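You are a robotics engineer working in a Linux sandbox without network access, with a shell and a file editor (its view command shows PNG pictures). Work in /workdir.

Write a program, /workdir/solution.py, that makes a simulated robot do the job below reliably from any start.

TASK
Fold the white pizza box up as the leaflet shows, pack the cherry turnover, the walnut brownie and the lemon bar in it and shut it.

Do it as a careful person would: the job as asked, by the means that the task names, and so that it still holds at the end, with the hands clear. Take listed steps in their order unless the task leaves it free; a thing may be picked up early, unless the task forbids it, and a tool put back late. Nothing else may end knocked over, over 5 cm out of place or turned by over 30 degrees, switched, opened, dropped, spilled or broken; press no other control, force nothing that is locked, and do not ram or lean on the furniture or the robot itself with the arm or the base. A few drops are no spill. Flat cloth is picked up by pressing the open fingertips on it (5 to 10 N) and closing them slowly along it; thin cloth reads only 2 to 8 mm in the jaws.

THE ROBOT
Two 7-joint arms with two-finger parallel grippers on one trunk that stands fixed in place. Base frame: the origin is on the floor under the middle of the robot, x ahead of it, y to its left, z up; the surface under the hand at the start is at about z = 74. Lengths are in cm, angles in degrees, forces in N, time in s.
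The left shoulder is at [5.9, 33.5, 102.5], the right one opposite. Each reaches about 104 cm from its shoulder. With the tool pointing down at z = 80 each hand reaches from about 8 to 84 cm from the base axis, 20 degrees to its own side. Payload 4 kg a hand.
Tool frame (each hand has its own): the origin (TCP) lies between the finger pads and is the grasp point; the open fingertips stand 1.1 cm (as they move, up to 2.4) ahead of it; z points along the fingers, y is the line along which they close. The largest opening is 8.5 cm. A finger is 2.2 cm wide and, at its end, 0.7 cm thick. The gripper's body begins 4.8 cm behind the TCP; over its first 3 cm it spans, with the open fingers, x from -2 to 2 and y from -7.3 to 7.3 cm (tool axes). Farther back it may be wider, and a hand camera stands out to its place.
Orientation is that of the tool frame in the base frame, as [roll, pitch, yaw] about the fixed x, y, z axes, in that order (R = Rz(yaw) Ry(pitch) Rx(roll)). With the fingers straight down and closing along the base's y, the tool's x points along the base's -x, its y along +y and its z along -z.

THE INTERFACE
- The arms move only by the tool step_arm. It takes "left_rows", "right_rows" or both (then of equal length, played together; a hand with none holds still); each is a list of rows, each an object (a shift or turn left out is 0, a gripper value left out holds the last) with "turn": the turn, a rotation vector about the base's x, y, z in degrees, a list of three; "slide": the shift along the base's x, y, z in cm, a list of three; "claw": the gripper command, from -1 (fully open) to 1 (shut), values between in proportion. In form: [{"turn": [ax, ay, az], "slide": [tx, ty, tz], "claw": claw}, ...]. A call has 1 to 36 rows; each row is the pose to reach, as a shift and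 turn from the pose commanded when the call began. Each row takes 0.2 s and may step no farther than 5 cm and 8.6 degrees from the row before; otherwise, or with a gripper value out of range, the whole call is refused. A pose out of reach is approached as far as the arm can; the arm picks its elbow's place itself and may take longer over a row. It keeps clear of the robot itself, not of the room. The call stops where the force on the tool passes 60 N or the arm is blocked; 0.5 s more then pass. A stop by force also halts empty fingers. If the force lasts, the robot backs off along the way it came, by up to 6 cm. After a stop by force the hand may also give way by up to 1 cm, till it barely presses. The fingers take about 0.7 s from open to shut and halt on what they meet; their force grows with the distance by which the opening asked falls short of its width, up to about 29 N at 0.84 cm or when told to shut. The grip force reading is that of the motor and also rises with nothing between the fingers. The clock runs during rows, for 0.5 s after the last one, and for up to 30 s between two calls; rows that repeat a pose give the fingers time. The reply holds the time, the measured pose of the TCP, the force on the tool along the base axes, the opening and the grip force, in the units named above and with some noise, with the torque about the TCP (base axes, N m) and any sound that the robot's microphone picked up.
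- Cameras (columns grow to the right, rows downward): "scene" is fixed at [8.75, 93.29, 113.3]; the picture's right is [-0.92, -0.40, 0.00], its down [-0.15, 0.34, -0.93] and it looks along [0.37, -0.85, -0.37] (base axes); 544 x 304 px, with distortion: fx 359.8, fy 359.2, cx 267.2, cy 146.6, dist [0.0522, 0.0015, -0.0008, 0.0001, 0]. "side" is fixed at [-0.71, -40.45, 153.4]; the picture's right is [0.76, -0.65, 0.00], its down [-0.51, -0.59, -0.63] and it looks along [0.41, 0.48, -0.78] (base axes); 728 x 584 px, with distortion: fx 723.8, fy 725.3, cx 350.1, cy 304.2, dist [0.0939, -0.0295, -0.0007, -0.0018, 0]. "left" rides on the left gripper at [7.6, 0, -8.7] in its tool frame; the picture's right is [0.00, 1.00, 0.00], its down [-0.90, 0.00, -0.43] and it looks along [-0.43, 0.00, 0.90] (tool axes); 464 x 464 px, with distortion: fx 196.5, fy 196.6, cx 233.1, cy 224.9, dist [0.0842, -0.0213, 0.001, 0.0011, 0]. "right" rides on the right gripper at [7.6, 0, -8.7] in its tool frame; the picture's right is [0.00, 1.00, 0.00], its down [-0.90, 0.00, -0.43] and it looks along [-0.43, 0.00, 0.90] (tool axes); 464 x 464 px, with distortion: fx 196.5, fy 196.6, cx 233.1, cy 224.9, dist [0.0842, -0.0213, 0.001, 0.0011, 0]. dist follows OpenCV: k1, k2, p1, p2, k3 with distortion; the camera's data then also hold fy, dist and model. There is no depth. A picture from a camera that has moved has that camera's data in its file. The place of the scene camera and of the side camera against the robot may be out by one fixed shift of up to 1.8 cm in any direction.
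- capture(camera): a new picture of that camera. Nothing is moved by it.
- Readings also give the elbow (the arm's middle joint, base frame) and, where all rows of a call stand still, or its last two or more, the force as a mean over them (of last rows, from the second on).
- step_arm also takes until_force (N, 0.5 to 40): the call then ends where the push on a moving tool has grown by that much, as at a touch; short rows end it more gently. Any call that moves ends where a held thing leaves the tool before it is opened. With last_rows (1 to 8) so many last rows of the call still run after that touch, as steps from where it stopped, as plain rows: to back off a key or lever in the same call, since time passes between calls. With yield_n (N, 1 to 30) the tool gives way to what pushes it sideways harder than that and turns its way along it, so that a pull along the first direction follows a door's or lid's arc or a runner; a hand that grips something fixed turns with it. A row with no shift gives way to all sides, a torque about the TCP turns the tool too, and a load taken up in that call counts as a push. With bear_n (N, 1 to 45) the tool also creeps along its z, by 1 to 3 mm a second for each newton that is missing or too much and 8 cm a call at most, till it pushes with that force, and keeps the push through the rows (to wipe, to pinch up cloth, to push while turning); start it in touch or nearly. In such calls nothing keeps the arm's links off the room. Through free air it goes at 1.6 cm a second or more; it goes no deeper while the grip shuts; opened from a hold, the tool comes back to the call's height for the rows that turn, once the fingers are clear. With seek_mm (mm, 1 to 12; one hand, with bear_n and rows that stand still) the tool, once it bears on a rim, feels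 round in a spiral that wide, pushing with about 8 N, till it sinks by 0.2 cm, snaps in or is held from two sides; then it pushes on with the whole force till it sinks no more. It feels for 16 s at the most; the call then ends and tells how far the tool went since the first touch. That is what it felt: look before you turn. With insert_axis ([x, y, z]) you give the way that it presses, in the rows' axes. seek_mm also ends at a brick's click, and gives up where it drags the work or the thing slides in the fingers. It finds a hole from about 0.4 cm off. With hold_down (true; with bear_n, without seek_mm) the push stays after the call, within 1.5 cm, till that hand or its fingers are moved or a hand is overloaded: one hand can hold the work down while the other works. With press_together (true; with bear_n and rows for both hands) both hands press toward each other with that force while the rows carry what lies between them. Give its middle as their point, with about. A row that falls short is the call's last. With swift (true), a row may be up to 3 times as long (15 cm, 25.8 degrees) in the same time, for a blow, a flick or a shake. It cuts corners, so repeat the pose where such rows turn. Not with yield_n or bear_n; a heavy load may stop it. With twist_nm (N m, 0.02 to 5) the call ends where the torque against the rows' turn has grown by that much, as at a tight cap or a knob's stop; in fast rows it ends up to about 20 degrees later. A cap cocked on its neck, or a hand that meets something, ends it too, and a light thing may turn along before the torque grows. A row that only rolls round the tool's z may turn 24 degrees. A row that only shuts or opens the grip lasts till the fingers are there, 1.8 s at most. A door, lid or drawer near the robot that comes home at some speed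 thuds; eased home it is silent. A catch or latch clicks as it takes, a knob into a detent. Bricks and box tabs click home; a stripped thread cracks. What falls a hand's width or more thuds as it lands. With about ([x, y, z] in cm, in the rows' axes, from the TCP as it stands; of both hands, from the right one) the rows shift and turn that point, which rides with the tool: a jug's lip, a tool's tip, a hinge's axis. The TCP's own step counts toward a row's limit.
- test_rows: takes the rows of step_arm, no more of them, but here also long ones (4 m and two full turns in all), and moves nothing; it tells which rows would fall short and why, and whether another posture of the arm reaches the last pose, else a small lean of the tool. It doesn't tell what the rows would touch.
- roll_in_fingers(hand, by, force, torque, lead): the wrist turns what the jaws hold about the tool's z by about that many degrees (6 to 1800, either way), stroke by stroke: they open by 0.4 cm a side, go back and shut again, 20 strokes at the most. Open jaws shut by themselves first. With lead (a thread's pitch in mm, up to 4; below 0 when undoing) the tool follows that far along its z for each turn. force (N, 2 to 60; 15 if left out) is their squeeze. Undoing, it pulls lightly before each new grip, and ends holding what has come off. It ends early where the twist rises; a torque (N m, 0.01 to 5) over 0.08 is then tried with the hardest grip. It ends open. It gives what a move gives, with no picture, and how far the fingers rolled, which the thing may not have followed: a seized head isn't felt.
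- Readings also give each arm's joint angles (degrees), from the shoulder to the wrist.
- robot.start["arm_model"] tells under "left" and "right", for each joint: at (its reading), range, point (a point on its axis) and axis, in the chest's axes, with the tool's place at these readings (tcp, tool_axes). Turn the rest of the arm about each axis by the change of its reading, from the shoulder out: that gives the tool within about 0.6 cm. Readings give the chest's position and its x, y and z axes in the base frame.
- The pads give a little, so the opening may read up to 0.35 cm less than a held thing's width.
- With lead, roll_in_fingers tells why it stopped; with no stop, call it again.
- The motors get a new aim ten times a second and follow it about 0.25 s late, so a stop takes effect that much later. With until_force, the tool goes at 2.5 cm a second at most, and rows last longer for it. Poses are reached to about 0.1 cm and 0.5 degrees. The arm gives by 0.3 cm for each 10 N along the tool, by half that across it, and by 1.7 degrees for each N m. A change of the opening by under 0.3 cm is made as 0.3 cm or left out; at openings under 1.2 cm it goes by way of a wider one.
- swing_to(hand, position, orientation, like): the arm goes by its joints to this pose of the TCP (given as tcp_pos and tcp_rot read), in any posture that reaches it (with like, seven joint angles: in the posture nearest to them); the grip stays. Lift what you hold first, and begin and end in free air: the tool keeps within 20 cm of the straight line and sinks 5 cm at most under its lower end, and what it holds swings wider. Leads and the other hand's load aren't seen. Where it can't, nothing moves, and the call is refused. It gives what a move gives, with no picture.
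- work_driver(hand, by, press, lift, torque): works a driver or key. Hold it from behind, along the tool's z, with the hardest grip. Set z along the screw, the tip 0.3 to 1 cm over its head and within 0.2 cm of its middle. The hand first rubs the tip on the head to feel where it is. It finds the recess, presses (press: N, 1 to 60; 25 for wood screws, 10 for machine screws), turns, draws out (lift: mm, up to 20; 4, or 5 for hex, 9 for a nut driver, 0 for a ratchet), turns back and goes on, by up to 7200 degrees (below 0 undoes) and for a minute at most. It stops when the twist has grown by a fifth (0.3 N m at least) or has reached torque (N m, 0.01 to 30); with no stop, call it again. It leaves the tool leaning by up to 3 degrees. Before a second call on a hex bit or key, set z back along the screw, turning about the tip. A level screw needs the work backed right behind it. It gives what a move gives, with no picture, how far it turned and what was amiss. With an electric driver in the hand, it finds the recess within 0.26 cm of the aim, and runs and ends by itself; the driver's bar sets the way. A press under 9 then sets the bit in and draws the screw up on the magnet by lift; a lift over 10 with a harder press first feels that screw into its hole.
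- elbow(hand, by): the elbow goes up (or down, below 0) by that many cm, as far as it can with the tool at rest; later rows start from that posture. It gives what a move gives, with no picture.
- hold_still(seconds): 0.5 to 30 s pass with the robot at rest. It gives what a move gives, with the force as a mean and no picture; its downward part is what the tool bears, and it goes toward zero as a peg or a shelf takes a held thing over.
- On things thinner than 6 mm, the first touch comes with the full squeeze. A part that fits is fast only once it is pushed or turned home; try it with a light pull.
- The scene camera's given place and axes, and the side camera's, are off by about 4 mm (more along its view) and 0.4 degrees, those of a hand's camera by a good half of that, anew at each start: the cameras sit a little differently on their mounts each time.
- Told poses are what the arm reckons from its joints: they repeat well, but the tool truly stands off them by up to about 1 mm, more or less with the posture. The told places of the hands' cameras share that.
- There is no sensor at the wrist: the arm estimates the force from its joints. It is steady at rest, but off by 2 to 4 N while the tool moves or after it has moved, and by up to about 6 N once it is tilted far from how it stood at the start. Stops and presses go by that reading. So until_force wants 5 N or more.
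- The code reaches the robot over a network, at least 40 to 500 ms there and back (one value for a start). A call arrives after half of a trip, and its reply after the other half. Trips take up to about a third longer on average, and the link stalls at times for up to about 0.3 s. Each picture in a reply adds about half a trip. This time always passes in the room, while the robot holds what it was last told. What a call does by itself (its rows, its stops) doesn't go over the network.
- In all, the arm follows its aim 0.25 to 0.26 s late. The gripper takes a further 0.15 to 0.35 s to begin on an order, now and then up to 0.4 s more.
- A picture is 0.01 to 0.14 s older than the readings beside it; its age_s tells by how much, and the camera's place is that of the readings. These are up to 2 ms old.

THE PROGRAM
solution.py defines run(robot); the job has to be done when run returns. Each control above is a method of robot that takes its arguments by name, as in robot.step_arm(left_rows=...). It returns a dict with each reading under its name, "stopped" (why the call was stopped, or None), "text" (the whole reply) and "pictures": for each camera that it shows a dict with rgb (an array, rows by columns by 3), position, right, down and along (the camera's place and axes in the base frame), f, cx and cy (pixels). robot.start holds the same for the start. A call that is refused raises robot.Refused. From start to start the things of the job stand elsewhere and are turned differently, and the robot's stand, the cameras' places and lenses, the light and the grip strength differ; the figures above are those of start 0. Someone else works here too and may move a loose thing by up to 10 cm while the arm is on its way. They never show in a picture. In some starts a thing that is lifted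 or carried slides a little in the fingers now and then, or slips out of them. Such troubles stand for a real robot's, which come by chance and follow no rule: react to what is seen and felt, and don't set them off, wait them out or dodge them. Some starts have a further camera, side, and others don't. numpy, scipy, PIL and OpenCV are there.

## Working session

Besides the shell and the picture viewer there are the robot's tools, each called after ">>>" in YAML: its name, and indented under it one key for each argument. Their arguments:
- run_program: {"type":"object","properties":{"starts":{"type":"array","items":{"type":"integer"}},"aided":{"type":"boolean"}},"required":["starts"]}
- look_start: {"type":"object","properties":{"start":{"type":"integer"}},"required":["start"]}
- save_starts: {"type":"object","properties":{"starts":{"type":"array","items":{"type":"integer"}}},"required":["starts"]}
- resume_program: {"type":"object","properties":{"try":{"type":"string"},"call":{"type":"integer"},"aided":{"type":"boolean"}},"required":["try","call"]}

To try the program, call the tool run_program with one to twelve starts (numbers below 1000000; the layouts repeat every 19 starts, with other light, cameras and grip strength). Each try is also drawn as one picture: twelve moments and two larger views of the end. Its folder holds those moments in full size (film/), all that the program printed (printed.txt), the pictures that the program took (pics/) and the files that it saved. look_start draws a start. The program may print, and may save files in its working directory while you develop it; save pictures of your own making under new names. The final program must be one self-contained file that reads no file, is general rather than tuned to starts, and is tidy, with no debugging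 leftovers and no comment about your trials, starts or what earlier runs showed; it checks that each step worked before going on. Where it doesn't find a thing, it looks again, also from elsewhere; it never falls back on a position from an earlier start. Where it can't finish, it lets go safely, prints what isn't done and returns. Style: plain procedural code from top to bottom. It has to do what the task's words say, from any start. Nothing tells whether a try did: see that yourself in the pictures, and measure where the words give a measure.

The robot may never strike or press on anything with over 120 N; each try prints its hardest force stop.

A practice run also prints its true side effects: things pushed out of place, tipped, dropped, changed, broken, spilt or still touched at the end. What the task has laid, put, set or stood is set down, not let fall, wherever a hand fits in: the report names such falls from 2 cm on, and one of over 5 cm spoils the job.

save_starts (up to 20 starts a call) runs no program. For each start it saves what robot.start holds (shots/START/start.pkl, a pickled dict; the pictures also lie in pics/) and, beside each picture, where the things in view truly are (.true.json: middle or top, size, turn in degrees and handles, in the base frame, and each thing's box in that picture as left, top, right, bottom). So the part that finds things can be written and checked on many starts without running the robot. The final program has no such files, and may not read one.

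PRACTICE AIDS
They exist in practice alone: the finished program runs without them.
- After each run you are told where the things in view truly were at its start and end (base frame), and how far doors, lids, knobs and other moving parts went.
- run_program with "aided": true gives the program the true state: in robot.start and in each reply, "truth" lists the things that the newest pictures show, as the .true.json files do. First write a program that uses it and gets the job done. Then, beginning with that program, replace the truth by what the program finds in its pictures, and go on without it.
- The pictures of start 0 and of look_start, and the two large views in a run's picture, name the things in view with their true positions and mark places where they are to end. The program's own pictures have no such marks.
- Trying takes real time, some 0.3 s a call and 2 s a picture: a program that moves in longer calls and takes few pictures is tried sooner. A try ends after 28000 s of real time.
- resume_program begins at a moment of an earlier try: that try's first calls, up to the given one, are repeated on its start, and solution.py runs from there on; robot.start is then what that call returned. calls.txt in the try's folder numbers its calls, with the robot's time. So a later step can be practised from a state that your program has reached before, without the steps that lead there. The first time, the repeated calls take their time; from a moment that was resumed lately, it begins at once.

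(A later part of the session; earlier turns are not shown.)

```bash
cd /workdir && cat dev/p4_*.py dev/p5_*.py
```

```text
# ---------------------------------------------------------------- moving

SHOULDER = {"left": np.array([5.9, 33.5, 102.5]), "right": np.array([5.9, -33.5, 102.5])}
OTHER = {"left": "right", "right": "left"}
DOWN = np.diag([-1.0, 1.0, -1.0])
OPEN = 8.5
FACE = 1.1           # half a finger's width


def tool(yaw, tilt=0.0, toward=0.0):
    """Fingers down, turned by yaw, with the wrist leaning by tilt toward a heading."""
    return rot(rot(Z, toward) @ Y, tilt) @ rot(Z, yaw) @ DOWN


def tips_ahead(width):
    return np.sqrt(5.71 ** 2 - (width / 2 - 0.55) ** 2) - 3.27


def pose(point, R, width=0.0, finger=(0, 0, 0), frame=None):
    """The row that puts the middle of the fingertips (shifted by finger, in tool axes) at a point of the box."""
    frame = S["box"] if frame is None else frame
    return placed(point - R @ (finger + tips_ahead(width) * Z), frame), rot(Z, frame[2]) @ R, width


def measured(hand):
    reply = S["reply"]
    return (np.array(reply[hand + "_tcp_pos"], float),
            Rotation.from_euler("xyz", reply[hand + "_tcp_rot"], degrees=True).as_matrix())


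def force(hand):
    return np.array(S["reply"][hand + "_force"], float)


def opening(hand):
    return float(np.clip(S["reply"][hand + "_gripper_width"], 0, OPEN))


def fingertip(hand, finger=(0, 0, 0)):
    """Where the middle of the fingertips (shifted by finger) is, in the box frame."""
    p, R = measured(hand)
    return (p + R @ (finger + tips_ahead(opening(hand)) * Z) - placed([0, 0, 0], S["box"])) @ rot(Z, S["box"][2])


def pushed_back(hand):
    """How far the hand is kept from its aim by what it touches, in the box's axes."""
    return (measured(hand)[0] - S[hand][0]) @ rot(Z, S["box"][2])


def wait(seconds):
    S["reply"] = S["robot"].hold_still(seconds=seconds)


def rows_along(start, way, step, turn):
    rows = []
    p0, R0 = start
    for p1, R1, width in way:
        by = turn_between(R0, R1)
        count = max(1, int(np.ceil(max(np.linalg.norm(p1 - p0) / step, np.linalg.norm(by) / turn))))
        rows += [(p0 + (p1 - p0) * k / count, turned(by * k / count, R0), width) for k in range(1, count + 1)]
        p0, R0 = p1, R1
    return rows


def play(hand, rows, **options):
    """One call of step_arm. A stop leaves both arms where they are, so a hand that holds down presses anew."""
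    p0, R0 = S[hand]
    orders = [{"slide": (p - p0).tolist(), "turn": turn_between(R0, R).tolist()} for p, R, _ in rows]
    for order, (_, _, width) in zip(orders, rows):
        if width is not None:
            order["claw"] = float(np.clip(1 - width / 4.26, -1, 1))
    reply = S["reply"] = S["robot"].step_arm(**{hand + "_rows": orders}, **options)
    S["clicks"] += reply["text"].count("click")
    trouble = reply["stopped"] or ("out of reach" if "out of reach" in reply["text"] else None)
    S[hand] = measured(hand) if trouble else rows[-1][:2]
    if reply["stopped"]:
        other, aim = OTHER[hand], S[OTHER[hand]]
        S[other] = measured(other)
        if np.linalg.norm(S[other][0] - aim[0]) > 0.5 and S["holder"] == other:
            play(other, rows_along(S[other], [aim + (None,)], 0.6, 8))
    return trouble


def go(hand, way, step=3.0, turn=8.0, **options):
    """Move through the poses (position, axes, opening); fails where the hand is stopped or falls short."""
    rows = rows_along(S[hand], way, step, turn)
    while rows:
        trouble = play(hand, rows[:36], **options)
        if trouble and "left the tool" in trouble:
            done = int(trouble.split("row ")[1].split()[0])
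            rest = rows[min(done, len(rows) - 1):]
            rows = rows_along(S[hand], rest[:1], step, turn) + rest[1:]
        elif trouble and not (trouble == "out of reach" and np.linalg.norm(S[hand][0] - rows[:36][-1][0]) < 0.3):
            raise Failed("the %s hand could not go on (%s)" % (hand, trouble.split(";")[0]))
        else:
            rows = rows_along(S[hand], rows[36:37], step, turn) + rows[37:]


def lower(hand, target):
    """A short way near things: it ends at a touch."""
    go(hand, [target], step=0.5, until_force=12)


def set_opening(hand, width):
    go(hand, [S[hand] + (width,)] * 4)


def wrist_distance(hand, wrist):
    return np.linalg.norm(wrist - SHOULDER[hand], axis=-1)


def in_reach(hand, point, R, frame=None, farthest=69.0):
    """The tool's axes, leant as far as it takes to bring the wrist within the arm's range."""
    frame = S["box"] if frame is None else frame
    for _ in range(45):
        arm = placed(point - 33.4 * R[:, 2], frame) - SHOULDER[hand]
        if 26.5 < np.linalg.norm(arm) < farthest:
            break
        R = rot(np.cross(Z, arm @ rot(Z, frame[2])), 1.0 if np.linalg.norm(arm) < 40 else -1.0) @ R
    return R


def yaw_and_lean(hand, R):
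    """The tool's yaw, within the range of this hand's wrist, and its lean from upright."""
    yaw = np.degrees(np.arctan2(-R[1, 0] - R[0, 1], R[1, 1] - R[0, 0]))
    yaw = (yaw + 45) % 360 - 45 if hand == "left" else (yaw - 45) % -360 + 45
    return np.r_[yaw, turn_between(tool(yaw), R)]


def home(hand):
    """A place on the hand's own side where it can turn freely."""
    y = np.clip(S["box"][1] + 45, 50, 64) if hand == "left" else min(S["box"][1] - 34, -18)
    return np.array([41, y, TABLE + 24])


def travel(hand, target, height=12.0, alone=False):
    """Up, across and down to the target. Wide turns are made at home, unless the other hand is far off."""
    (p0, R0), (p1, R1, width) = S[hand], target
    start, end = yaw_and_lean(hand, R0), yaw_and_lean(hand, R1)
    stops = [(p0, start)]
    if abs(end[0] - start[0]) > 60 and not alone:
        stops += [(home(hand), start * [1, 0, 0, 0]), (home(hand), end * [1, 0, 0, 0])]
    stops = [(np.r_[p[:2], max(p[2], TABLE + height)], a) for p, a in stops + [(p1, end)]]
    way = [(stops[0][0], R0, None)]
    for (pa, a), (pb, b) in zip(stops, stops[1:]):
        count = int(max(np.linalg.norm(b - a) / 8, np.linalg.norm(pb - pa) / 4)) + 1
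        for part in np.arange(1, count + 1) / count:
            axes = a + part * (b - a)
            way.append((pa + part * (pb - pa), turned(axes[1:], tool(axes[0])), width))
    go(hand, way + [target], step=4.5, turn=8.5)


def park(hand, height=12.0):
    travel(hand, (home(hand) + max(0, height - 24) * Z, tool(yaw_and_lean(hand, S[hand][1])[0]), None), height)


# ---------------------------------------------------------------- finding things

def take(camera):
    wait(0.5)
    return view_of(S["robot"].capture(camera=camera)["pictures"][camera], camera)


def box_in(view):
    """The box's place in this view, near where it was or wherever else it fits clearly better."""
    solids = box_solids()
    place, count, share = fit(view, solids, S["box"])
    if share < 0.8:
        guess = search(view, card_evidence(view), solids, S["box"], S["box"][2] + np.arange(-45, 46, 3), 2.5)[1]
        other = fit(view, solids, guess)
        if other[1] > 1.2 * count + 5:
            place, count, share = other
    return place if count >= 25 and share > 0.4 else None


def look(hand):
    """Find the box from where the hand is, else from higher up. Returns the view and how far the box had moved."""
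    for rise in (0, 8, 8):
        if rise:
            go(hand, [(S[hand][0] + rise * Z, S[hand][1], None)])
        view = take(hand)
        place = box_in(view)
        if place is not None:
            ends = [[0, -12, 0], [0, 28, 0]]
            moved = np.linalg.norm(placed(ends, place) - placed(ends, S["box"]), axis=1).max()
            S["box"] = place
            return view, moved
    raise Failed("the box is not to be seen")


def hover(hand, point, R, width=0.0, finger=(0, 0, 0), height=10.0):
    """Bring the hand over a point of the box and make sure that the box is still there."""
    for _ in range(3):
        above = np.r_[point[:2], height]
        travel(hand, pose(above, R, width, finger), height)
        view, moved = look(hand)
        if moved < 1.5:
            return view
        if S["holder"]:
            raise Failed("the box has slid from under the hand")
    raise Failed("the box does not stay in place")


def look_over(hand, y, height=18.0):
    """A view from over the box's middle line, with the hand turned as it is."""
    point = np.array([0, y, height])
    R = in_reach(hand, point, tool(yaw_and_lean(hand, S[hand][1])[0] - S["box"][2]))
    travel(hand, pose(point, R, OPEN), height)
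    return look(hand)[0]


def likeliest(view, options):
    """Which of these settings of the creases the view bears out best; the first one where it tells nothing."""
    evidence = table_map(view, 1.0 * (~view["table"] & ~view["gripper"]) - view["table"])
    evidence[MAP_X < S["edge"] + 1] = 0
    scores = [np.sum(evidence * cover(view, box_solids(option), S["box"])) for option in options]
    return options[int(np.argmax(scores)) if max(scores) > scores[0] + 6 else 0]


def first_sight(pictures):
    views = [view_of(picture, camera) for camera, picture in pictures.items()]
    evidence = np.clip(sum(card_evidence(view) * (1 if view["camera"] in OTHER else 0.4) for view in views), -1, 1)
    overhead = {"position": [50, 0, 1000]}
    return search(overhead, evidence, box_solids(), np.array([50.0, 5.0]), np.arange(-180, 180, 3), 2.5)


def calibrate(views):
    """Fit the flat blank's place together with the way each hand's camera sits on its mount."""
    def settle(values):
        S["box"], S["mount"] = values[:3], {"left": values[3:9], "right": values[9:]}

    def residuals(values):
        settle(values)
        return np.concatenate([misses(m, values[:3]) for m in matches] + [3 * values[3:] / np.tile([0.2] * 3 + [0.25] * 3, 2)])

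    values = np.r_[S["box"], np.zeros(12)]
    for reach in (1.6, 0.8, 0.5):
        settle(values)
        matches = [edges(view, box_solids(), values[:3], reach)[0] for view in views]
        values = least_squares(residuals, values, loss="soft_l1", f_scale=2.0).x
    settle(values)


def map_table(views):
    """Note the table's near edge, and where the table is clear (or hidden only by the blank)."""
    table = sum(table_map(view, view["table"]) > 0.9 for view in views) > 0
    S["edge"] = MAP_X[np.argmax(table.sum(axis=1) > 30)]
    S["clear"] = table | (grown(cover(views[0], box_solids(), S["box"]), 1.0) > 0) | (MAP_X < S["edge"] + 1.5)[:, None]


def survey():
    """Find the blank and the clear part of the table, looking from several sides with each hand."""
    score, S["box"] = first_sight(S["robot"].start["pictures"])
    for hand in OTHER:
        park(hand)
    if score < 0.4:
        score, S["box"] = first_sight({camera: take(camera) for camera in ("left", "right", "scene")})
    views = []
    for hand, y, yaws in (("left", 10, (0, 90, 180)), ("right", -4, (-180, -90, 0))):
        for yaw, height in zip(yaws, (24, 15, 24)):
            point = np.array([0, y, height])
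            travel(hand, pose(point, in_reach(hand, point, tool(yaw - S["box"][2])), OPEN), alone=True)
            view, moved = look(hand)
            if views and moved > 2.5:
                raise Failed("the blank has moved")
            views.append(view)
        park(hand)
    calibrate(views)
    map_table(views)


def pastry_in(view, name, near=None):
    """The place of a pastry on the table in this view, or None."""
    solids = [PASTRIES[name][0]]
    dark = cv2.blur(view["light"], (3, 3)) < 0.9
    own = {"cherry turnover": view["brown"] & ~dark, "walnut brownie": view["brown"] & dark,
           "lemon bar": ~view["brown"] & ~view["table"] & ~dark}[name]
    evidence = table_map(view, own + 0.3 * (~own & ~view["table"] & ~view["gripper"]) - view["table"], 1.0)
    evidence[grown(cover(view, box_solids(), S["box"], 1.0), 0.5) > 0] = -0.5
    evidence[MAP_X < S["edge"]] = 0
    near = np.array(view["position"][:2]) if near is None else near
    score, place = search(view, evidence, solids, near, np.arange(0, 360 if name == "cherry turnover" else 180, 10), 1.0, 1.0)
    place = search(view, evidence, solids, place, place[2] + np.arange(-20, 21, 5), 1.0, 1.0)[1]
    place, count, share = fit(view, solids, place)
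    colour = np.mean(table_map(view, own, 1.0)[cover(view, solids, place, 1.0) > 0])
    return place if score > 0.45 and share > 0.55 and colour > 0.45 else None


def find_pastry(name):
    """Look over the table from one place after another."""
    for x, y in ((48, -16), (38, -24), (60, -10), (58, -30), (40, 0)):
        point = np.array([x, y, 24])
        travel("right", pose(point, in_reach("right", point, tool(0), (0, 0, 0)), OPEN, frame=(0, 0, 0)), alone=True)
        place = pastry_in(take("right"), name)
        if place is not None:
            return place
    raise Failed("the %s is not to be seen" % name)
```

```bash
cd /workdir && cat dev/p6_*.py
```

```text
# ---------------------------------------------------------------- holding and moving the box

def press(hand, load):
    """Press straight down with the fingertips, which are just over the card, as hard as asked or as the arm will."""
    tare = force(hand)
    outward = unit((S[hand][0] - SHOULDER[hand]) * [1, 1, 0])
    go(hand, [(S[hand][0] - 0.5 * Z, S[hand][1], None)])
    for want in (load / 2, load, load, load):
        miss = want * Z - (force(hand) - tare)
        shift = -0.05 * miss - 0.02 * (miss[2] * outward + (miss @ outward) * Z)
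        shift *= np.clip((3.0 - np.linalg.norm(pushed_back(hand))) / np.linalg.norm(shift), 0, 1)
        go(hand, [(S[hand][0] + shift, S[hand][1], None)], step=0.4)
    S["holder"] = hand
    if force(hand)[2] - tare[2] < 0.4 * load:
        raise Failed("the %s hand bears on nothing" % hand)


def hold(hand, point, R, load):
    """Hold the box down at a point of its floor or lid."""
    R = in_reach(hand, np.r_[point, 0], R)
    hover(hand, point, R)
    lower(hand, pose(np.r_[point, 1.0], R))
    press(hand, load)


def release():
    hand, S["holder"] = S["holder"], None
    p = measured(hand)[0]
    go(hand, [(p + 0.1 * Z, S[hand][1], None), (p + Z, S[hand][1], None)], step=0.5)


def best_place(clear, reached):
    """Where the box suits a step best: these areas of its frame clear, these points in reach of an upright hand."""
    def cost(x, y):
        total = abs(x - 46) + 0.6 * abs(y - 8) + 10 * max(0, S["edge"] + 12 - x)
        for x0, x1, y0, y1 in clear:
            total += np.sum(~S["clear"][np.ix_((MAP_X > x + x0) & (MAP_X < x + x1), (MAP_Y > y + y0) & (MAP_Y < y + y1))])
        for hand, point in reached:
            distance = wrist_distance(hand, placed(np.r_[point, 32.5], (x, y, 0)))
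            total += 5 * max(0, 26 - distance, distance - 71)
        return total

    best = min(((x, y) for x in range(30, 60) for y in range(4, 34)), key=lambda place: cost(*place))
    stay = abs(S["box"][2]) < 4 and cost(*S["box"][:2]) < cost(*best) + 3
    return None if stay else np.r_[best, 0.0]


def place_box(clear, reached):
    """Slide the box by its near side to where the next step has room, if it is not there already."""
    target = best_place(clear, reached)
    if target is None:
        return
    park("left")
    point = np.array([-9.15, -2, 2.4])
    R = in_reach("right", point, tool(-90), farthest=71)
    hover("right", point, R, 4.0)
    lower("right", pose(point, R, 4.0))
    go("right", [pose(point, R)] * 4)
    if not 0.12 < opening("right") < 0.7:
        raise Failed("the near side is not between the fingers")
    start = S["box"]
    go("right", [pose(point, R, frame=start + part * (target - start)) for part in np.linspace(0, 1, 16)[1:]], step=1.0)
    S["box"] = target
    set_opening("right", 3.5)
    hover("right", point, R, 4.0)
    if np.linalg.norm(S["box"][:2] - target[:2]) > 2 or abs(S["box"][2]) > 4:
        raise Failed("the box did not come along")


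# ---------------------------------------------------------------- folding

def inner_face(R, out):
    """From the fingertips' middle to the fingers' narrow face that looks against out, in tool axes."""
    return -np.sign(out @ R[:, 0]) * FACE * X


def behind_panel(crease, out, length, angle, R, under, bite=0.0):
    """The row that has the open fingers' narrow faces behind the edge of a panel that stands at this angle."""
    cos, sin = np.cos(np.radians(angle)), np.sin(np.radians(angle))
    if angle < 90:
        off, z = length * cos + CARD * sin - bite, length * sin - CARD * cos - under
    else:
        off, z = (length - under) * cos + (CARD - bite) * sin, (length - under) * sin - (CARD - bite) * cos
    return pose(crease + off * out + (CARD + z) * Z, R, OPEN, inner_face(R, out))


def lift_edge(hand, crease, out, length, R, give):
    """Get a flat panel off the table. One finger pushes on its edge and lifts it by friction; then the hand
    swivels so that the other finger, still down at the table, takes it over, and rises with it.
    Returns the panel's angle, the hand's sag and how far it aims into the edge."""
    along, half, lift = np.cross(Z, out), OPEN / 2 + 0.35, 0.62
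    swivel, roll = 4.0, np.degrees(lift / (2 * half))

    def finger(first):
        return inner_face(R, out) + (1 if first else -1) * np.sign(along @ R[:, 1]) * half * Y

    def at(first, gap, z, swivelled, rolled):
        point = crease + (length + gap) * out + (1 if first else -1) * half * along + z * Z
        return pose(point, rot(Z, swivelled) @ rot(out, rolled) @ rot(along, 1) @ R, OPEN, finger(first))

    lower(hand, at(True, 0.7, 0.6, swivel, 0))
    go(hand, [at(True, 0.5, -0.17, swivel, -1), at(True, -0.6, -0.17, swivel, -1)], step=0.2)
    bite = np.clip(0.6 + give - pushed_back(hand) @ out, 0.4, 1.3)
    go(hand, [at(True, -bite, -0.17, swivel, -1), at(True, -bite, 0.25, swivel, 0.4 * roll)], step=0.12, turn=1)
    sag = np.clip(0.25 - fingertip(hand, finger(True))[2], -0.3, 0.3)
    go(hand, [at(True, -bite, lift + sag, swivel, roll)], step=0.12, turn=1)
    sag = np.clip(sag + lift - fingertip(hand, finger(True))[2], -0.3, 0.4)
    bite += 0.05
    way = [at(True, -bite, lift + sag, swivel, roll), at(False, -bite, sag, -swivel, roll)]
    for z in np.arange(0.2, 0.45 * length, 0.2):
        left = np.interp(z / length, [0.15, 0.4], [1, 0])
        way.append(at(False, np.sqrt(length ** 2 - (z + lift) ** 2) - length - bite, z + sag, -swivel * left, roll * left))
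    go(hand, way[:2], step=0.15, turn=1.3)
    go(hand, way[2:])
    if pushed_back(hand) @ out < 0.4 * give:
        return None
    return np.degrees(np.arcsin((z + lift) / length)), sag, bite


def raise_panel(hand, crease, out, length, R, top, give=0.75):
    """Lift a flat panel and bend it up to the angle top; the fingers stay on it."""
    for attempt in range(3):
        hover(hand, crease + (length + 0.7) * out, R, OPEN, inner_face(R, out))
        lifted = lift_edge(hand, crease, out, length, R, give + 0.1 * attempt)
        if lifted:
            break
        go(hand, [(S[hand][0] + rot(Z, S["box"][2]) @ (2.0 * out), S[hand][1], None)])
    else:
        raise Failed("the panel's edge slips off the fingers")
    start, sag, bite = lifted
    way = []
    for angle in np.linspace(start + 3, top, int((top - start) / 4)):
        p, axes, _ = behind_panel(crease, out, length, angle, R, np.interp(angle, [35, 70], [0.62, 1.0]),
                                  np.interp(angle, [start, 60], [bite, 0.35]))
        way.append((p + np.interp(angle, [35, 90], [sag, 0]) * Z, axes, OPEN))
    go(hand, way)


def fold_panel(hand, name, y, length, R, top):
    """Fold a side, a wing or the flap. Card springs back to 0.6 of the angle it was kept at, so it goes to top."""
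    _, (crease_x, _), out, _ = PANELS[name]
    crease, rest = np.array([crease_x, y, 0]), 0.6 * top
    raise_panel(hand, crease, out, length, R, top)
    aim = top
    for _ in range(3):
        touch = fingertip(hand, inner_face(R, out)) - crease - CARD * Z
        angle = np.degrees(np.arctan2(touch[2], touch @ out) + np.arcsin(CARD / np.hypot(touch[2], touch @ out)))
        if angle > top - 1.5:
            break
        aim += min(top - angle, 8)
        go(hand, [behind_panel(crease, out, length, aim, R, 1.0, 0.35)], step=0.2)
    wait(25)
    go(hand, [behind_panel(crease, out, length, a, R, 1.0) for a in np.arange(top, rest - 30, -8)])
    S["creases"][name] = rest
    view = hover(hand, crease + (length + 0.7) * out, R, OPEN, inner_face(R, out))
    S["creases"].update(likeliest(view, [{name: rest}, {name: 30}, {name: 0}]))
    if S["creases"][name] != rest:
        raise Failed("the %s does not stand" % name)
    release()


def fold_near_side():
    if wrist_distance("right", placed([-7, 0, 35], S["box"])) < 72:
        hold("left", (4, 0), tool(180, 15, 45), 35)
        fold_panel("right", "near side", 0, 4.82, tool(0), 148)
    else:
        hold("right", (3, 0), tool(-180, 20, -70), 35)
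        fold_panel("left", "near side", 0, 4.82, tool(0), 148)


BLANK_AREAS = [(-13.5, 15.5, -17, 34), (-10.5, 10.5, -24.5, -17)]


def fold_far_side():
    place_box(BLANK_AREAS + [(0, 23, -6, 6)], [("left", (16, 0))])
    park("left")
    hold("right", (-4, 0), tool(0, 15, -135), 35)
    fold_panel("left", "far side", 0, 4.82, tool(180), 148)


def fold_ears(hand, end, R, top):
    """Swing both ears at one end in with the shut fingers, which stand behind them like a post."""
    way_y = 1 if end == "back" else -1
    for sign, side in SIDE.items():
        corner = np.array([sign * 9.15, way_y * 9.3, 2.0])
        axes = in_reach(hand, corner + 2 * sign * X, R, farthest=72)

        def post(angle):
            turn = rot(Z, sign * way_y * angle)
            along, behind = turn @ (way_y * Y), turn @ (sign * X)
            return corner + 3.8 * along + behind * (CARD + FACE * abs(behind @ axes[:, 0]) + 1.3 * abs(behind @ axes[:, 1]))

        hover(hand, post(-40), axes)
        lower(hand, pose(post(-40), axes))
        go(hand, [pose(post(angle), axes) for angle in np.linspace(-40, top, 24)])
        wait(10)
        go(hand, [pose(post(angle), axes) for angle in np.linspace(top, 55, 9)])
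        S["creases"][side + end + " ear"] = 0.58 * top
    view = look_over(hand, way_y * 14, 14)
    for side in SIDE.values():
        name = side + end + " ear"
        S["creases"].update(likeliest(view, [{name: 0.58 * top}, {name: 0}]))
        if S["creases"][name] == 0:
            raise Failed("the %s is not folded in" % name)


def fold_back_ears():
    place_box(BLANK_AREAS + [(0, 16, -15, 15)], [("left", (-13, 12)), ("right", (11, -12))])
    park("left")
    hold("right", (0, -5), tool(-270, 20, -90), 15)
    fold_ears("left", "back", tool(270), 165)
    release()


def hold_behind_front():
    if S["holder"] != "left":
        park("right")
        hold("left", (0, 5), tool(270, 20, 90), 35)


def fold_front_ears():
    hold_behind_front()
    fold_ears("right", "front", tool(-270), 146)


def raise_front():
    """Stand the front wall up and bend its inner part over, which then springs half way back."""
    hold_behind_front()
    R = tool(-270)
    raise_panel("right", np.array([0, -9.65, 0]), -Y, 10.22, R, 88, give=0.55)
    over = [pose([0, -9.35, 4.94] + rot(X, -angle) @ [0, -CARD, 4.2], R, OPEN, inner_face(R, -Y))
            for angle in np.arange(5, 86, 5)]
    go("right", over)
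    go("right", over[::-2] + [pose([0, -16, 10.5], R, OPEN, inner_face(R, -Y))])
    S["creases"].update(front=47, rim=25, inner=25)
    view = hover("right", (0, -20), R, OPEN, height=14)
    S["creases"].update(likeliest(view, [{"front": 47}, {"front": 0, "rim": 0, "inner": 0}]))
    if S["creases"]["front"] == 0:
        raise Failed("the front wall is still flat")


def lock_front():
    """Roll the inner wall down between two fingers, keep it there lightly and press its tabs into the slots."""
    def outer_finger(y, z, tilt, width=4.0):
        return pose([0, y, z], tool(0, tilt, -90), width, -width / 2 * Y)

    hold_behind_front()
    travel("right", outer_finger(-18, 3.4, 50), 16)
    go("right", [outer_finger(-9.6, 3.8, 50)], step=0.6)
    go("right", [outer_finger(-9.5, 3.0, 30), outer_finger(-9.5, 2.5, 15), outer_finger(-9.5, 2.3, 0)], step=0.4, turn=3)
    go("right", [outer_finger(-9.5, 2.1, 0, width) for width in (3.2, 2.4, 1.6) for _ in range(3)])
    go("right", [outer_finger(-9.7, 2.1, 0, 0.85)] * 6)
    release()
    S["clicks"], R = 0, tool(180, 20, 30)
    go("left", [pose([3, 4, 9], tool(270, 20, 90)), pose([7, -2, 8], tool(225, 25, 45)), pose([7, -9.2, 8], R)])
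    lower("left", pose([7, -9.2, 6.3], R))
    press("left", 50)
    release()
    go("left", [pose([7, -9.2, 9], R), pose([7, 4, 12], R)])
    set_opening("right", 4.5)
    travel("right", pose([0, -9.3, 12], tool(0), 4.5))
    locked, sprung = dict(front=90, rim=88, inner=92), dict(front=55, rim=45, inner=55)
    S["creases"].update(locked if S["clicks"] else sprung)
    park("left")
    S["creases"].update(likeliest(look_over("right", -6), [locked, sprung] if S["clicks"] else [sprung, locked]))
    if S["creases"]["front"] != 90:
        raise Failed("the front wall's tabs have not caught")


BOX_AREAS = [(-13.5, 14, -12.5, 41)]


def fold_near_wing():
    place_box(BOX_AREAS, [("left", (-14.7, 25))])
    park("left")
    hold("right", (2.5, 24.5), tool(-180, 20, -70), 35)
    fold_panel("left", "near wing", 25, 4.12, tool(0), 144)


def fold_far_wing():
    place_box(BOX_AREAS + [(0, 22, 19, 31)], [("left", (15, 25))])
    park("left")
    hold("right", (-2.5, 24.5), tool(0, 20, -110), 35)
    fold_panel("left", "far wing", 25, 4.12, tool(180), 144)


def fold_flap():
    park("left")
    hold("right", (0, 19.5), tool(0, 15, -110), 35)
    fold_panel("left", "flap", 32.8, 3.9, tool(270), 136)
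```

```bash
cd /workdir && cat dev/p7_*.py dev/p8_*.py dev/harness.py dev/mk.py dev/util.py dev/t1.py
```

```text
# ---------------------------------------------------------------- packing

def pack(name):
    """Take a pastry gently across its width and set it down in its place in the box."""
    _, grip, (x, y, yaw) = PASTRIES[name]
    wide, tips = min(grip + 2.4, OPEN), 0.2
    park("left")
    place = find_pastry(name)
    for _ in range(4):
        frame = np.r_[place[:2], (place[2] - 25) % -180 + 25]
        R = in_reach("right", np.zeros(3), tool(0), frame, 72)
        travel("right", pose([0, 0, 7], R, wide, frame=frame), alone=True)
        seen = pastry_in(take("right"), name, place)
        moved = seen is None or np.linalg.norm(seen[:2] - place[:2]) > 1.5
        place = find_pastry(name) if seen is None else seen
        if not moved:
            break
    else:
        raise Failed("the %s does not stay in place" % name)
    frame = np.r_[place[:2], frame[2] + (place[2] - frame[2] + 90) % 180 - 90]
    tips += FACE * abs(R[2, 0]) + (grip / 2 + 0.7) * abs(R[2, 1])
    p, axes, _ = pose([0, 0, tips], R, grip, frame=frame)
    go("right", [(p + 4 * Z, axes, wide), (p, axes, wide)], step=0.5, until_force=7)
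    go("right", [(p, axes, grip)] * 6)
    print("grip", name, grip, opening("right"), S["reply"]["right_finger_force"], force("right"))
    go("right", [(p + 1.5 * Z, axes, None)], step=0.3)
    print("  up", opening("right"), S["reply"]["right_finger_force"], force("right"))
    spot = np.r_[placed([x, y, 0], S["box"])[:2], (S["box"][2] + yaw - frame[2] + 90) % 180 - 90 + frame[2]]
    spot[2] -= 180 * (spot[2] > 35)
    q, axes, _ = pose([0, 0, tips + 2 * CARD], R, grip, frame=spot)
    travel("right", (q + 6.5 * Z, axes, None), q[2] + 6.5 - TABLE, alone=True)
    print("  over", opening("right"), S["reply"]["right_finger_force"], force("right"))
    go("right", [(q + Z, axes, None)], step=0.6)
    go("right", [(q + 0.05 * Z, axes, None)], step=0.2)
    print("  down", opening("right"), S["reply"]["right_finger_force"], force("right"))
    set_opening("right", grip + 1.2)
    go("right", [(q + 9 * Z, axes, None)], step=1.0)
    look("right")


# ---------------------------------------------------------------- shutting

def on_lid(angle, along, inward=-CARD):
    """A point of the lid, which leans by angle from upright over the standing back wall."""
    return [0, 9.67, 4.95] + rot(X, angle) @ [0, -inward, along]


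def stand_back_wall():
    """With the front wall held, swing lid and back wall up by the far wing; the crease then keeps them off the table."""
    place_box(BOX_AREAS + [(0, 16, 0, 33)], [("right", (0, -9))])
    park("left")
    R, wall = tool(0, 45, 180), np.array([-5.6, -9.3, 3.6])
    hover("right", wall, R, 3.0, height=12)
    travel("right", pose(wall - 4 * R[:, 2], R, 3.0), 0)
    lower("right", pose(wall, R, 3.0))
    go("right", [pose(wall, R, 0.6)] * 4)

    def by_wing(angle, width=0.0, away=0.0):
        axes = tool(90, 40, 90)
        point = on_panel("back", np.array([8.62, 21.5, 1.74]) - away * axes[:, 2], {"back": angle})
        return pose(point, rot(X, angle) @ axes, width)

    hover("left", (8.6, 28), tool(90, 40, 90), 3.0, height=12)
    go("left", [by_wing(0, 3.0, 5)])
    lower("left", by_wing(0, 3.0))
    go("left", [by_wing(0)] * 4)
    if not 0.12 < opening("left") < 0.7:
        raise Failed("the far wing is not between the fingers")
    go("left", [by_wing(angle) for angle in range(2, 89, 2)])
    wait(15)
    go("left", [by_wing(angle) for angle in range(85, 45, -3)])
    go("left", [by_wing(46, 3.0)] * 4 + [by_wing(46, 3.0, 8)])
    S["creases"]["back"] = 34


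def shut_lid():
    """The left hand pushes the lid over; the right hand takes it by its front corner and tucks the flap in."""
    R, back = tool(270), np.array([0, 9.67, 0])

    def pushing(point):
        return pose(point, R, OPEN, inner_face(R, Y))

    def corner(angle, width, tilt, away=0.0, shift=0.0):
        axes = tool(0, tilt, -90)
        return pose(on_lid(angle, 15.3) + shift * Y - away * axes[:, 2], axes, width, width / 2 * Y)

    travel("left", pushing([0, 34.5, 24]), 26)
    lower("left", pushing([0, 34.5, 9.5]))
    go("left", [behind_panel(back, Y, 23.27, angle, R, 2.5) for angle in range(30, 90, 3)], step=1.5)
    go("left", [pushing(on_lid(angle, 15.8)) for angle in range(3, 49, 3)])
    set_opening("right", 2.5)
    p, axes = S["right"]
    go("right", [(p - 4 * axes[:, 2], axes, None), (p - 4 * axes[:, 2] + [0, -10, 6], axes, None)])
    go("left", [pushing(on_lid(angle, np.interp(angle, [60, 72], [15.8, 7]))) for angle in np.arange(51, 72.1, 1.5)], step=1.0)
    wait(5)
    S["creases"].update(back=88, lid=73)
    travel("right", corner(72, 8, 19, 5) , 18)
    look("right")
    lower("right", corner(73, 8, 20))
    go("left", [pushing(on_lid(72, 7) + 1.5 * Z), pushing([0, 11.5, 8.5])], step=1.0)
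    lower("left", pushing([0, 11.5, 3]))
    go("left", [pushing([0, 9.7, 3])], step=0.3)
    go("right", [corner(73, width, 20) for width in np.linspace(8, 3.5, 10)] + [corner(73, 3.5, 20)] * 2)
    shift = 0.0
    for _ in range(3):
        gap = fingertip("left", inner_face(R, Y))[1] - fingertip("right", -opening("right") / 2 * Y)[1]
        print("gap %.2f" % gap, opening("right"), force("right"), force("left"))
        if gap < 17.9:
            break
        shift += min(gap - 17.75, 0.6)
        go("right", [corner(73, 3.5, 20, shift=shift)], step=0.2)
    go("right", [corner(angle, 3.5, angle - 53, shift=shift) for angle in range(74, 82)], until_force=15)
    go("right", [corner(81, 3.5 + 4.5 * part, 28 * (1 - part), shift=shift * (1 - part)) for part in np.linspace(0, 1, 10)])
    go("right", [corner(90, 8, 0)], step=0.3, until_force=15)
    go("right", [corner(93, 8, 0)], step=0.3)
    wait(10)
    go("right", [corner(90, 8, 0, 2)], step=0.3)
    go("left", [pushing([0, 12, 3]), pushing([0, 14, 14])], step=1.5)
    S["creases"].update(back=90, lid=91)
    park("left")
    look_over("right", -12)


# ---------------------------------------------------------------- the job

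def let_go():
    """Take both hands off the box and back to their own sides."""
    if S["holder"]:
        release()
    for hand in OTHER:
        set_opening(hand, min(opening(hand) + 2.5, OPEN))
        go(hand, [(S[hand][0] - 5 * S[hand][1][:, 2], S[hand][1], None)], step=1.0)
    for hand in OTHER:
        park(hand, 26)


STEPS = [
    ("finding the blank", survey),
    ("folding the near side", fold_near_side),
    ("folding the far side", fold_far_side),
    ("folding the back ears", fold_back_ears),
    ("folding the front ears", fold_front_ears),
    ("raising the front wall", raise_front),
    ("locking the front wall", lock_front),
    ("folding the near wing", fold_near_wing),
    ("folding the far wing", fold_far_wing),
    ("folding the flap", fold_flap),
    ("packing the cherry turnover", lambda: pack("cherry turnover")),
    ("packing the walnut brownie", lambda: pack("walnut brownie")),
    ("packing the lemon bar", lambda: pack("lemon bar")),
    ("raising the lid", stand_back_wall),
    ("shutting the lid", shut_lid),
]


def run(robot):
    S.update(robot=robot, reply=robot.start, mount={}, creases={}, holder=None, clicks=0)
    for hand in OTHER:
        S[hand] = measured(hand)
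    for k, (title, step) in enumerate(STEPS):
        for _ in range(3):
            try:
                step()
                break
            except Failed as trouble:
                print("While %s: %s." % (title, trouble))
                let_go()
        else:
            print("Not done: " + ", ".join(title for title, _ in STEPS[k:]) + ".")
            return
    park("right")
    print("The box is folded, packed and shut.")


# ======== dev harness ========
import pickle, base64, zlib, traceback, sys
np.set_printoptions(precision=2, suppress=True, linewidth=200)
TRUTH = {}
class Proxy:
    def __init__(self, robot): self.r = robot; self.start = robot.start; self.Refused = robot.Refused
    def __getattr__(self, name):
        f = getattr(self.r, name)
        def call(**kw):
            r = f(**kw)
            if name == "capture":
                TRUTH["fresh"] = set()
                for t in r.get("truth") or []:
                    n = t["name"].replace("white pizza box ", ""); TRUTH[n] = t; TRUTH["fresh"].add(n)
            for line in r.get("text", "").split("\n"):
                if "heard" in line or "out of reach" in line: print("   >> t=%d" % r["time_s"], line[:170])
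            if r.get("stopped"): print("   >> t=%d STOP" % r["time_s"], r["stopped"][:110], "L", r["left_force"], "R", r["right_force"])
            return r
        return call
def angles():
    return " ".join("%s=%.0f" % ("".join(w[0] for w in n.split()).upper(), TRUTH[n]["now"]) for n in sorted(TRUTH["fresh"]) if abs(TRUTH[n].get("now", 0)) > 1.5)
def box_error(place):
    if "white pizza box" not in TRUTH["fresh"]: return "?"
    b = TRUTH["white pizza box"]; yaw = b["yaw"]
    if "lid" in TRUTH["fresh"] and abs(TRUTH["lid"]["now"]) < 2 and abs(TRUTH.get("back wall", {"now": 0})["now"]) < 2:
        d = np.subtract(TRUTH["lid"]["centre"], b["centre"]); yaw = np.degrees(np.arctan2(-d[0], d[1]))
    return str(place - np.r_[b["centre"][:2], yaw]) + (" tilt %s" % b["tilt"] if b["tilt"] else "")
_fit = fit
def fit(view, solids, place):
    r = _fit(view, solids, place); TRUTH.setdefault("fits", []).append("%d/%.2f" % (r[1], r[2])); return r
_look = look
def look(hand):
    TRUTH["fits"] = []
    try: r = _look(hand)
    except Failed: print("   look failed", TRUTH["fits"]); raise
    print("   look %s t=%d" % (hand[0], S["reply"]["time_s"]), S["box"], "err", box_error(S["box"]), "moved %.1f" % r[1], ",".join(TRUTH["fits"]), angles()); return r
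_calibrate = calibrate
def calibrate(views):
    _calibrate(views); print("   calibrated err", box_error(S["box"]), S["mount"])
_press = press
def press(hand, load):
    _press(hand, load); print("   press", hand[0], force(hand), pushed_back(hand), fingertip(hand))
_lift_edge = lift_edge
def lift_edge(hand, crease, out, *a):
    r = _lift_edge(hand, crease, out, *a); print("   lift", None if r is None else np.array(r), "held %.2f" % (pushed_back(hand) @ out)); return r
_best_place = best_place
def best_place(*a):
    r = _best_place(*a); print("   place", r, "edge", S["edge"]); return r
_pastry_in = pastry_in
def pastry_in(view, name, near=None):
    TRUTH["fits"] = []; r = _pastry_in(view, name, near); t = TRUTH.get(name) if name in TRUTH["fresh"] else None
    print("   see", name, r, "true", t and (t["centre"], t["yaw"], t["tilt"]), TRUTH["fits"]); return r
def peek(cam="side"):
    if cam not in S["robot"].start.get("pictures", {cam: 0}) and RESUME is None: cam = "scene"
    S["robot"].capture(camera=cam); b = TRUTH.get("white pizza box")
    print("   peek t=%d" % S["reply"]["time_s"], b and b["centre"], b and b["yaw"], angles(), [(n[:1], TRUTH[n]["centre"], TRUTH[n]["tilt"]) for n in PASTRIES if n in TRUTH["fresh"] and b and np.hypot(*np.subtract(TRUTH[n]["centre"], b["centre"])[:2]) < 12])
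def run(robot):
    S.update(robot=Proxy(robot), reply=robot.start, mount={}, creases={}, holder=None, clicks=0)
    if "left_tcp_pos" not in robot.start: wait(0.5)
    for hand in OTHER: S[hand] = measured(hand)
    first = 0
    if RESUME:
        state = pickle.loads(zlib.decompress(base64.b64decode(RESUME))); first = state.pop("k"); S.update(state)
    for k, (title, step) in list(enumerate(STEPS))[first:LAST + 1]:
        wait(0.5)
        print("== %d %s t=%.1f" % (k, title, S["reply"]["time_s"]))
        pickle.dump({"k": k, "time": S["reply"]["time_s"], **{n: v for n, v in S.items() if n not in ("robot", "reply")}}, open("ck%02d.pkl" % k, "wb"))
        for _ in range(TRIES):
            try:
                step(); break
            except Failed as trouble:
                print("!! While %s: %s. t=%d" % (title, trouble, S["reply"]["time_s"]), [f.name for f in traceback.extract_tb(sys.exc_info()[2])][1:]); peek()
                if TRIES > 1: let_go()
        else:
            print("Not done"); return
    EXTRA()
    peek()
def EXTRA(): pass
#!/usr/bin/env python3
"""mk.py final | mk.py dev [last] [tries] | mk.py resume RUN K [last] [tries]   (+ dev/extra.py if it exists)"""
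import sys,glob,pickle,base64,zlib,os
src="".join(open(f).read() for f in sorted(glob.glob('/workdir/dev/p[0-9]_*.py')))
a=sys.argv[1:]
if a[0]!='final':
    res=None
    if a[0]=='resume':
        d=glob.glob('/workdir/runs/%03d_*'%int(a[1]))[0]; f=glob.glob(d+'/**/ck%02d.pkl'%int(a[2]),recursive=True)[0]
        st=pickle.load(open(f,'rb')); t=st.pop('time'); res=base64.b64encode(zlib.compress(pickle.dumps(st))).decode()
        calls=[l.split() for l in open(d+'/calls.txt') if l[0].isdigit()]
        c=min((l for l in calls if l[3]=='hold_still'),key=lambda l:abs(float(l[1])-t)); print('resume',os.path.basename(d),'call',c[0],c[1],t); a=a[2:]
    src+=open('/workdir/dev/harness.py').read()+"RESUME=%r\nLAST=%s\nTRIES=%s\n"%(res,a[1] if len(a)>1 else 99,a[2] if len(a)>2 else 1)
    if os.path.exists('/workdir/dev/extra.py'): src+=open('/workdir/dev/extra.py').read()
open('/workdir/solution.py','w').write(src); compile(src,'s','exec')
import cv2,numpy as np,glob,pickle,json,sys
def montage(files,out,cols=3,scale=1.0,labels=True):
    ims=[]
    for f in files:
        im=cv2.imread(f) if isinstance(f,str) else f
        im=cv2.resize(im,None,fx=scale,fy=scale,interpolation=cv2.INTER_CUBIC if scale>1 else cv2.INTER_AREA)
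        if labels and isinstance(f,str): cv2.putText(im,f.split('/')[-1][:-4],(4,16),0,0.55,(0,0,255),2)
        ims.append(im)
    H=max(i.shape[0] for i in ims);W=max(i.shape[1] for i in ims)
    ims=[cv2.copyMakeBorder(i,0,H-i.shape[0],0,W-i.shape[1],0) for i in ims]
    while len(ims)%cols: ims.append(ims[0]*0)
    cv2.imwrite(out,np.vstack([np.hstack(ims[i:i+cols]) for i in range(0,len(ims),cols)]))
def project(pic,P):
    P=np.asarray(P,float); d=P-np.asarray(pic['position'])
    z=d@np.asarray(pic['along']); x=d@np.asarray(pic['right'])/z; y=d@np.asarray(pic['down'])/z
    k1,k2,p1,p2,k3=pic['dist']; r2=x*x+y*y; g=1+k1*r2+k2*r2*r2+k3*r2**3
    u=x*g+2*p1*x*y+p2*(r2+2*x*x); v=y*g+p1*(r2+2*y*y)+2*p2*x*y
    uv=np.stack([pic['f']*u+pic['cx'],pic['fy']*v+pic['cy']],-1)
    uv[(z<=0)|(r2>2.6)]=-1e4
    return uv
def ortho(pic,c,yaw,xr,yr,res,z):
    a=np.radians(yaw); xs=np.arange(xr[0],xr[1],res); ys=np.arange(yr[0],yr[1],res)
    X,Y=np.meshgrid(xs,ys,indexing='ij')
    P=np.stack([c[0]+X*np.cos(a)-Y*np.sin(a),c[1]+X*np.sin(a)+Y*np.cos(a),X*0+z],-1)
    uv=project(pic,P).astype(np.float32)
    return cv2.remap(pic['rgb'][...,::-1].copy(),uv[...,0],uv[...,1],cv2.INTER_CUBIC)
def loadpic(png):
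    p=json.load(open(png[:-4]+'.json')); p['rgb']=cv2.imread(png)[...,::-1].copy(); return p
import sys,glob,json,pickle,time
exec(open('dev/p1_head.py').read()+open('dev/p2_model.py').read()+open('dev/p3_see.py').read())
np.set_printoptions(precision=2,suppress=True)
S.update(mount={},creases={})
for s in range(19):
    st=pickle.load(open(f'shots/{s}/start.pkl','rb')); T={}
    for f in glob.glob(f'shots/{s}/pics/*.true.json'):
        d=json.load(open(f)); d=d if isinstance(d,list) else d.get('things',d)
        for t in d: T[t['name']]=t
    b=T['white pizza box']; tr=np.r_[b['centre'][:2],b['yaw']]
    t0=time.time()
    V={c:view_of(p,c) for c,p in st['pictures'].items()}
    ev=np.clip(sum(card_evidence(v)*(1 if c in('left','right') else 0.4) for c,v in V.items()),-1,1)
    sc,pl=search(V['left'],ev,box_solids(),np.array([50,5.]),np.arange(-180,180,3),2.5)
    t1=time.time()
    p,n,sh=fit(V['left'],box_solids(),pl)
    p2,n2,sh2=fit(V['right'],box_solids(),pl)
    print(s,'%.2f'%sc,pl-tr,p-tr,n,'%.2f'%sh,p2-tr,n2,'%.2f'%sh2,'%.1f %.1f'%(t1-t0,time.time()-t1))
```

```bash
cd /workdir && cat runs/032_start16/printed.txt | cut -c1-230; ls runs/032_start16/pics | tail -20; ls runs/032_start2/pics | tail -20
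```

```text
== 0 finding the blank t=1.1
   look l t=11 [44.83 13.47  0.42] err [-0.07 -0.03  0.18] moved 0.4 171/0.67,171/0.67 
   look l t=16 [44.99 13.44  0.33] err [ 0.09 -0.06  0.09] moved 0.2 114/0.81 
   look l t=21 [45.17 13.59  0.42] err [0.27 0.09 0.18] moved 0.2 182/0.76,182/0.76 
   look r t=32 [45.   13.19  0.62] err [ 0.1  -0.31  0.62] moved 0.5 135/0.68,137/0.69 
   look r t=37 [45.07 13.49  0.37] err [ 0.17 -0.01  0.37] moved 0.4 87/0.71,87/0.71 
   look r t=42 [44.89 13.63  0.47] err [-0.01  0.13  0.47] moved 0.3 144/0.71,144/0.71 
   calibrated err [ 0.04 -0.05  0.35] {'left': array([-0.1 ,  0.01,  0.2 , -0.15,  0.19,  0.  ]), 'right': array([ 0.09, -0.08,  0.03, -0.21, -0.36, -0.  ])}
== 1 folding the near side t=47.9
   look l t=52 [44.97 13.5   0.36] err [0.07 0.   0.11] moved 0.1 103/0.79,103/0.79 
   press l [-0.2  0.9 32.6] [ 0.7  -0.12  1.95] [3.95 0.01 0.36]
   look r t=67 [44.92 13.47  0.29] err [ 0.02 -0.13  0.05] moved 0.1 58/0.72,58/0.72 
   lift [32.93  0.14  0.85] held 1.02
   look r t=123 [45.05 13.56  0.44] err [0.05 0.06 0.19] moved 0.2 74/1.28 LBE=-27 LFE=-27 LS=91
== 2 folding the far side t=127.2
   place [46.  9.  0.] edge 31.5
   look r t=139 [44.92 13.41 -0.21] err [ 0.02 -0.19 -0.21] moved 0.3 78/1.15 LBE=-27 LFE=-27 LS=91
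   look r t=153 [46.01  9.01 -0.23] err [ 0.01 -0.09 -0.23] moved 0.1 83/1.20 LBE=-27 LFE=-27 LS=90
   look r t=163 [46.04  8.96  0.44] err [ 0.04 -0.14  0.44] moved 0.3 107/0.64,107/0.64 LBE=-27 LFE=-27 LS=90
   press r [ 0.4 -0.9 34.7] [0.42 0.67 2.22] [-4.   -0.08  0.45]
   look l t=179 [46.04  9.04  0.28] err [ 0.04 -0.16  0.04] moved 0.1 87/0.99 LBE=-27 LFE=-27 LS=90
   lift [32.93 -0.18  0.99] held 0.66
   look l t=235 [41.81  2.47  0.23] err [-3.99 -6.73 -0.26] moved 7.8 28/0.29,49/0.54 LBE=-27 LFE=-27 LS=90 RBE=-13 RFE=-13 RS=88
!! While folding the far side: the box has slid from under the hand. t=235 ['fold_far_side', 'fold_panel', 'hover']
   peek t=235 [45.8, 9.2, 74.1] 1.0 LBE=-27 LFE=-27 LS=90 RBE=-13 RFE=-13 RS=88 []
Not done
029_right.json
029_right.png
035_left.json
035_left.png
046_right.json
046_right.png
065_right.json
065_right.png
073_right.json
073_right.png
081_right.json
081_right.png
086_right.json
086_right.png
096_left.json
096_left.png
113_left.json
113_left.png
114_side.json
114_side.png
355_right.json
355_right.png
358_right.json
358_right.png
361_right.json
361_right.png
364_right.json
364_right.png
367_right.json
367_right.png
371_right.json
371_right.png
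374_right.json
374_right.png
377_right.json
377_right.png
380_right.json
380_right.png
381_side.json
381_side.png
```

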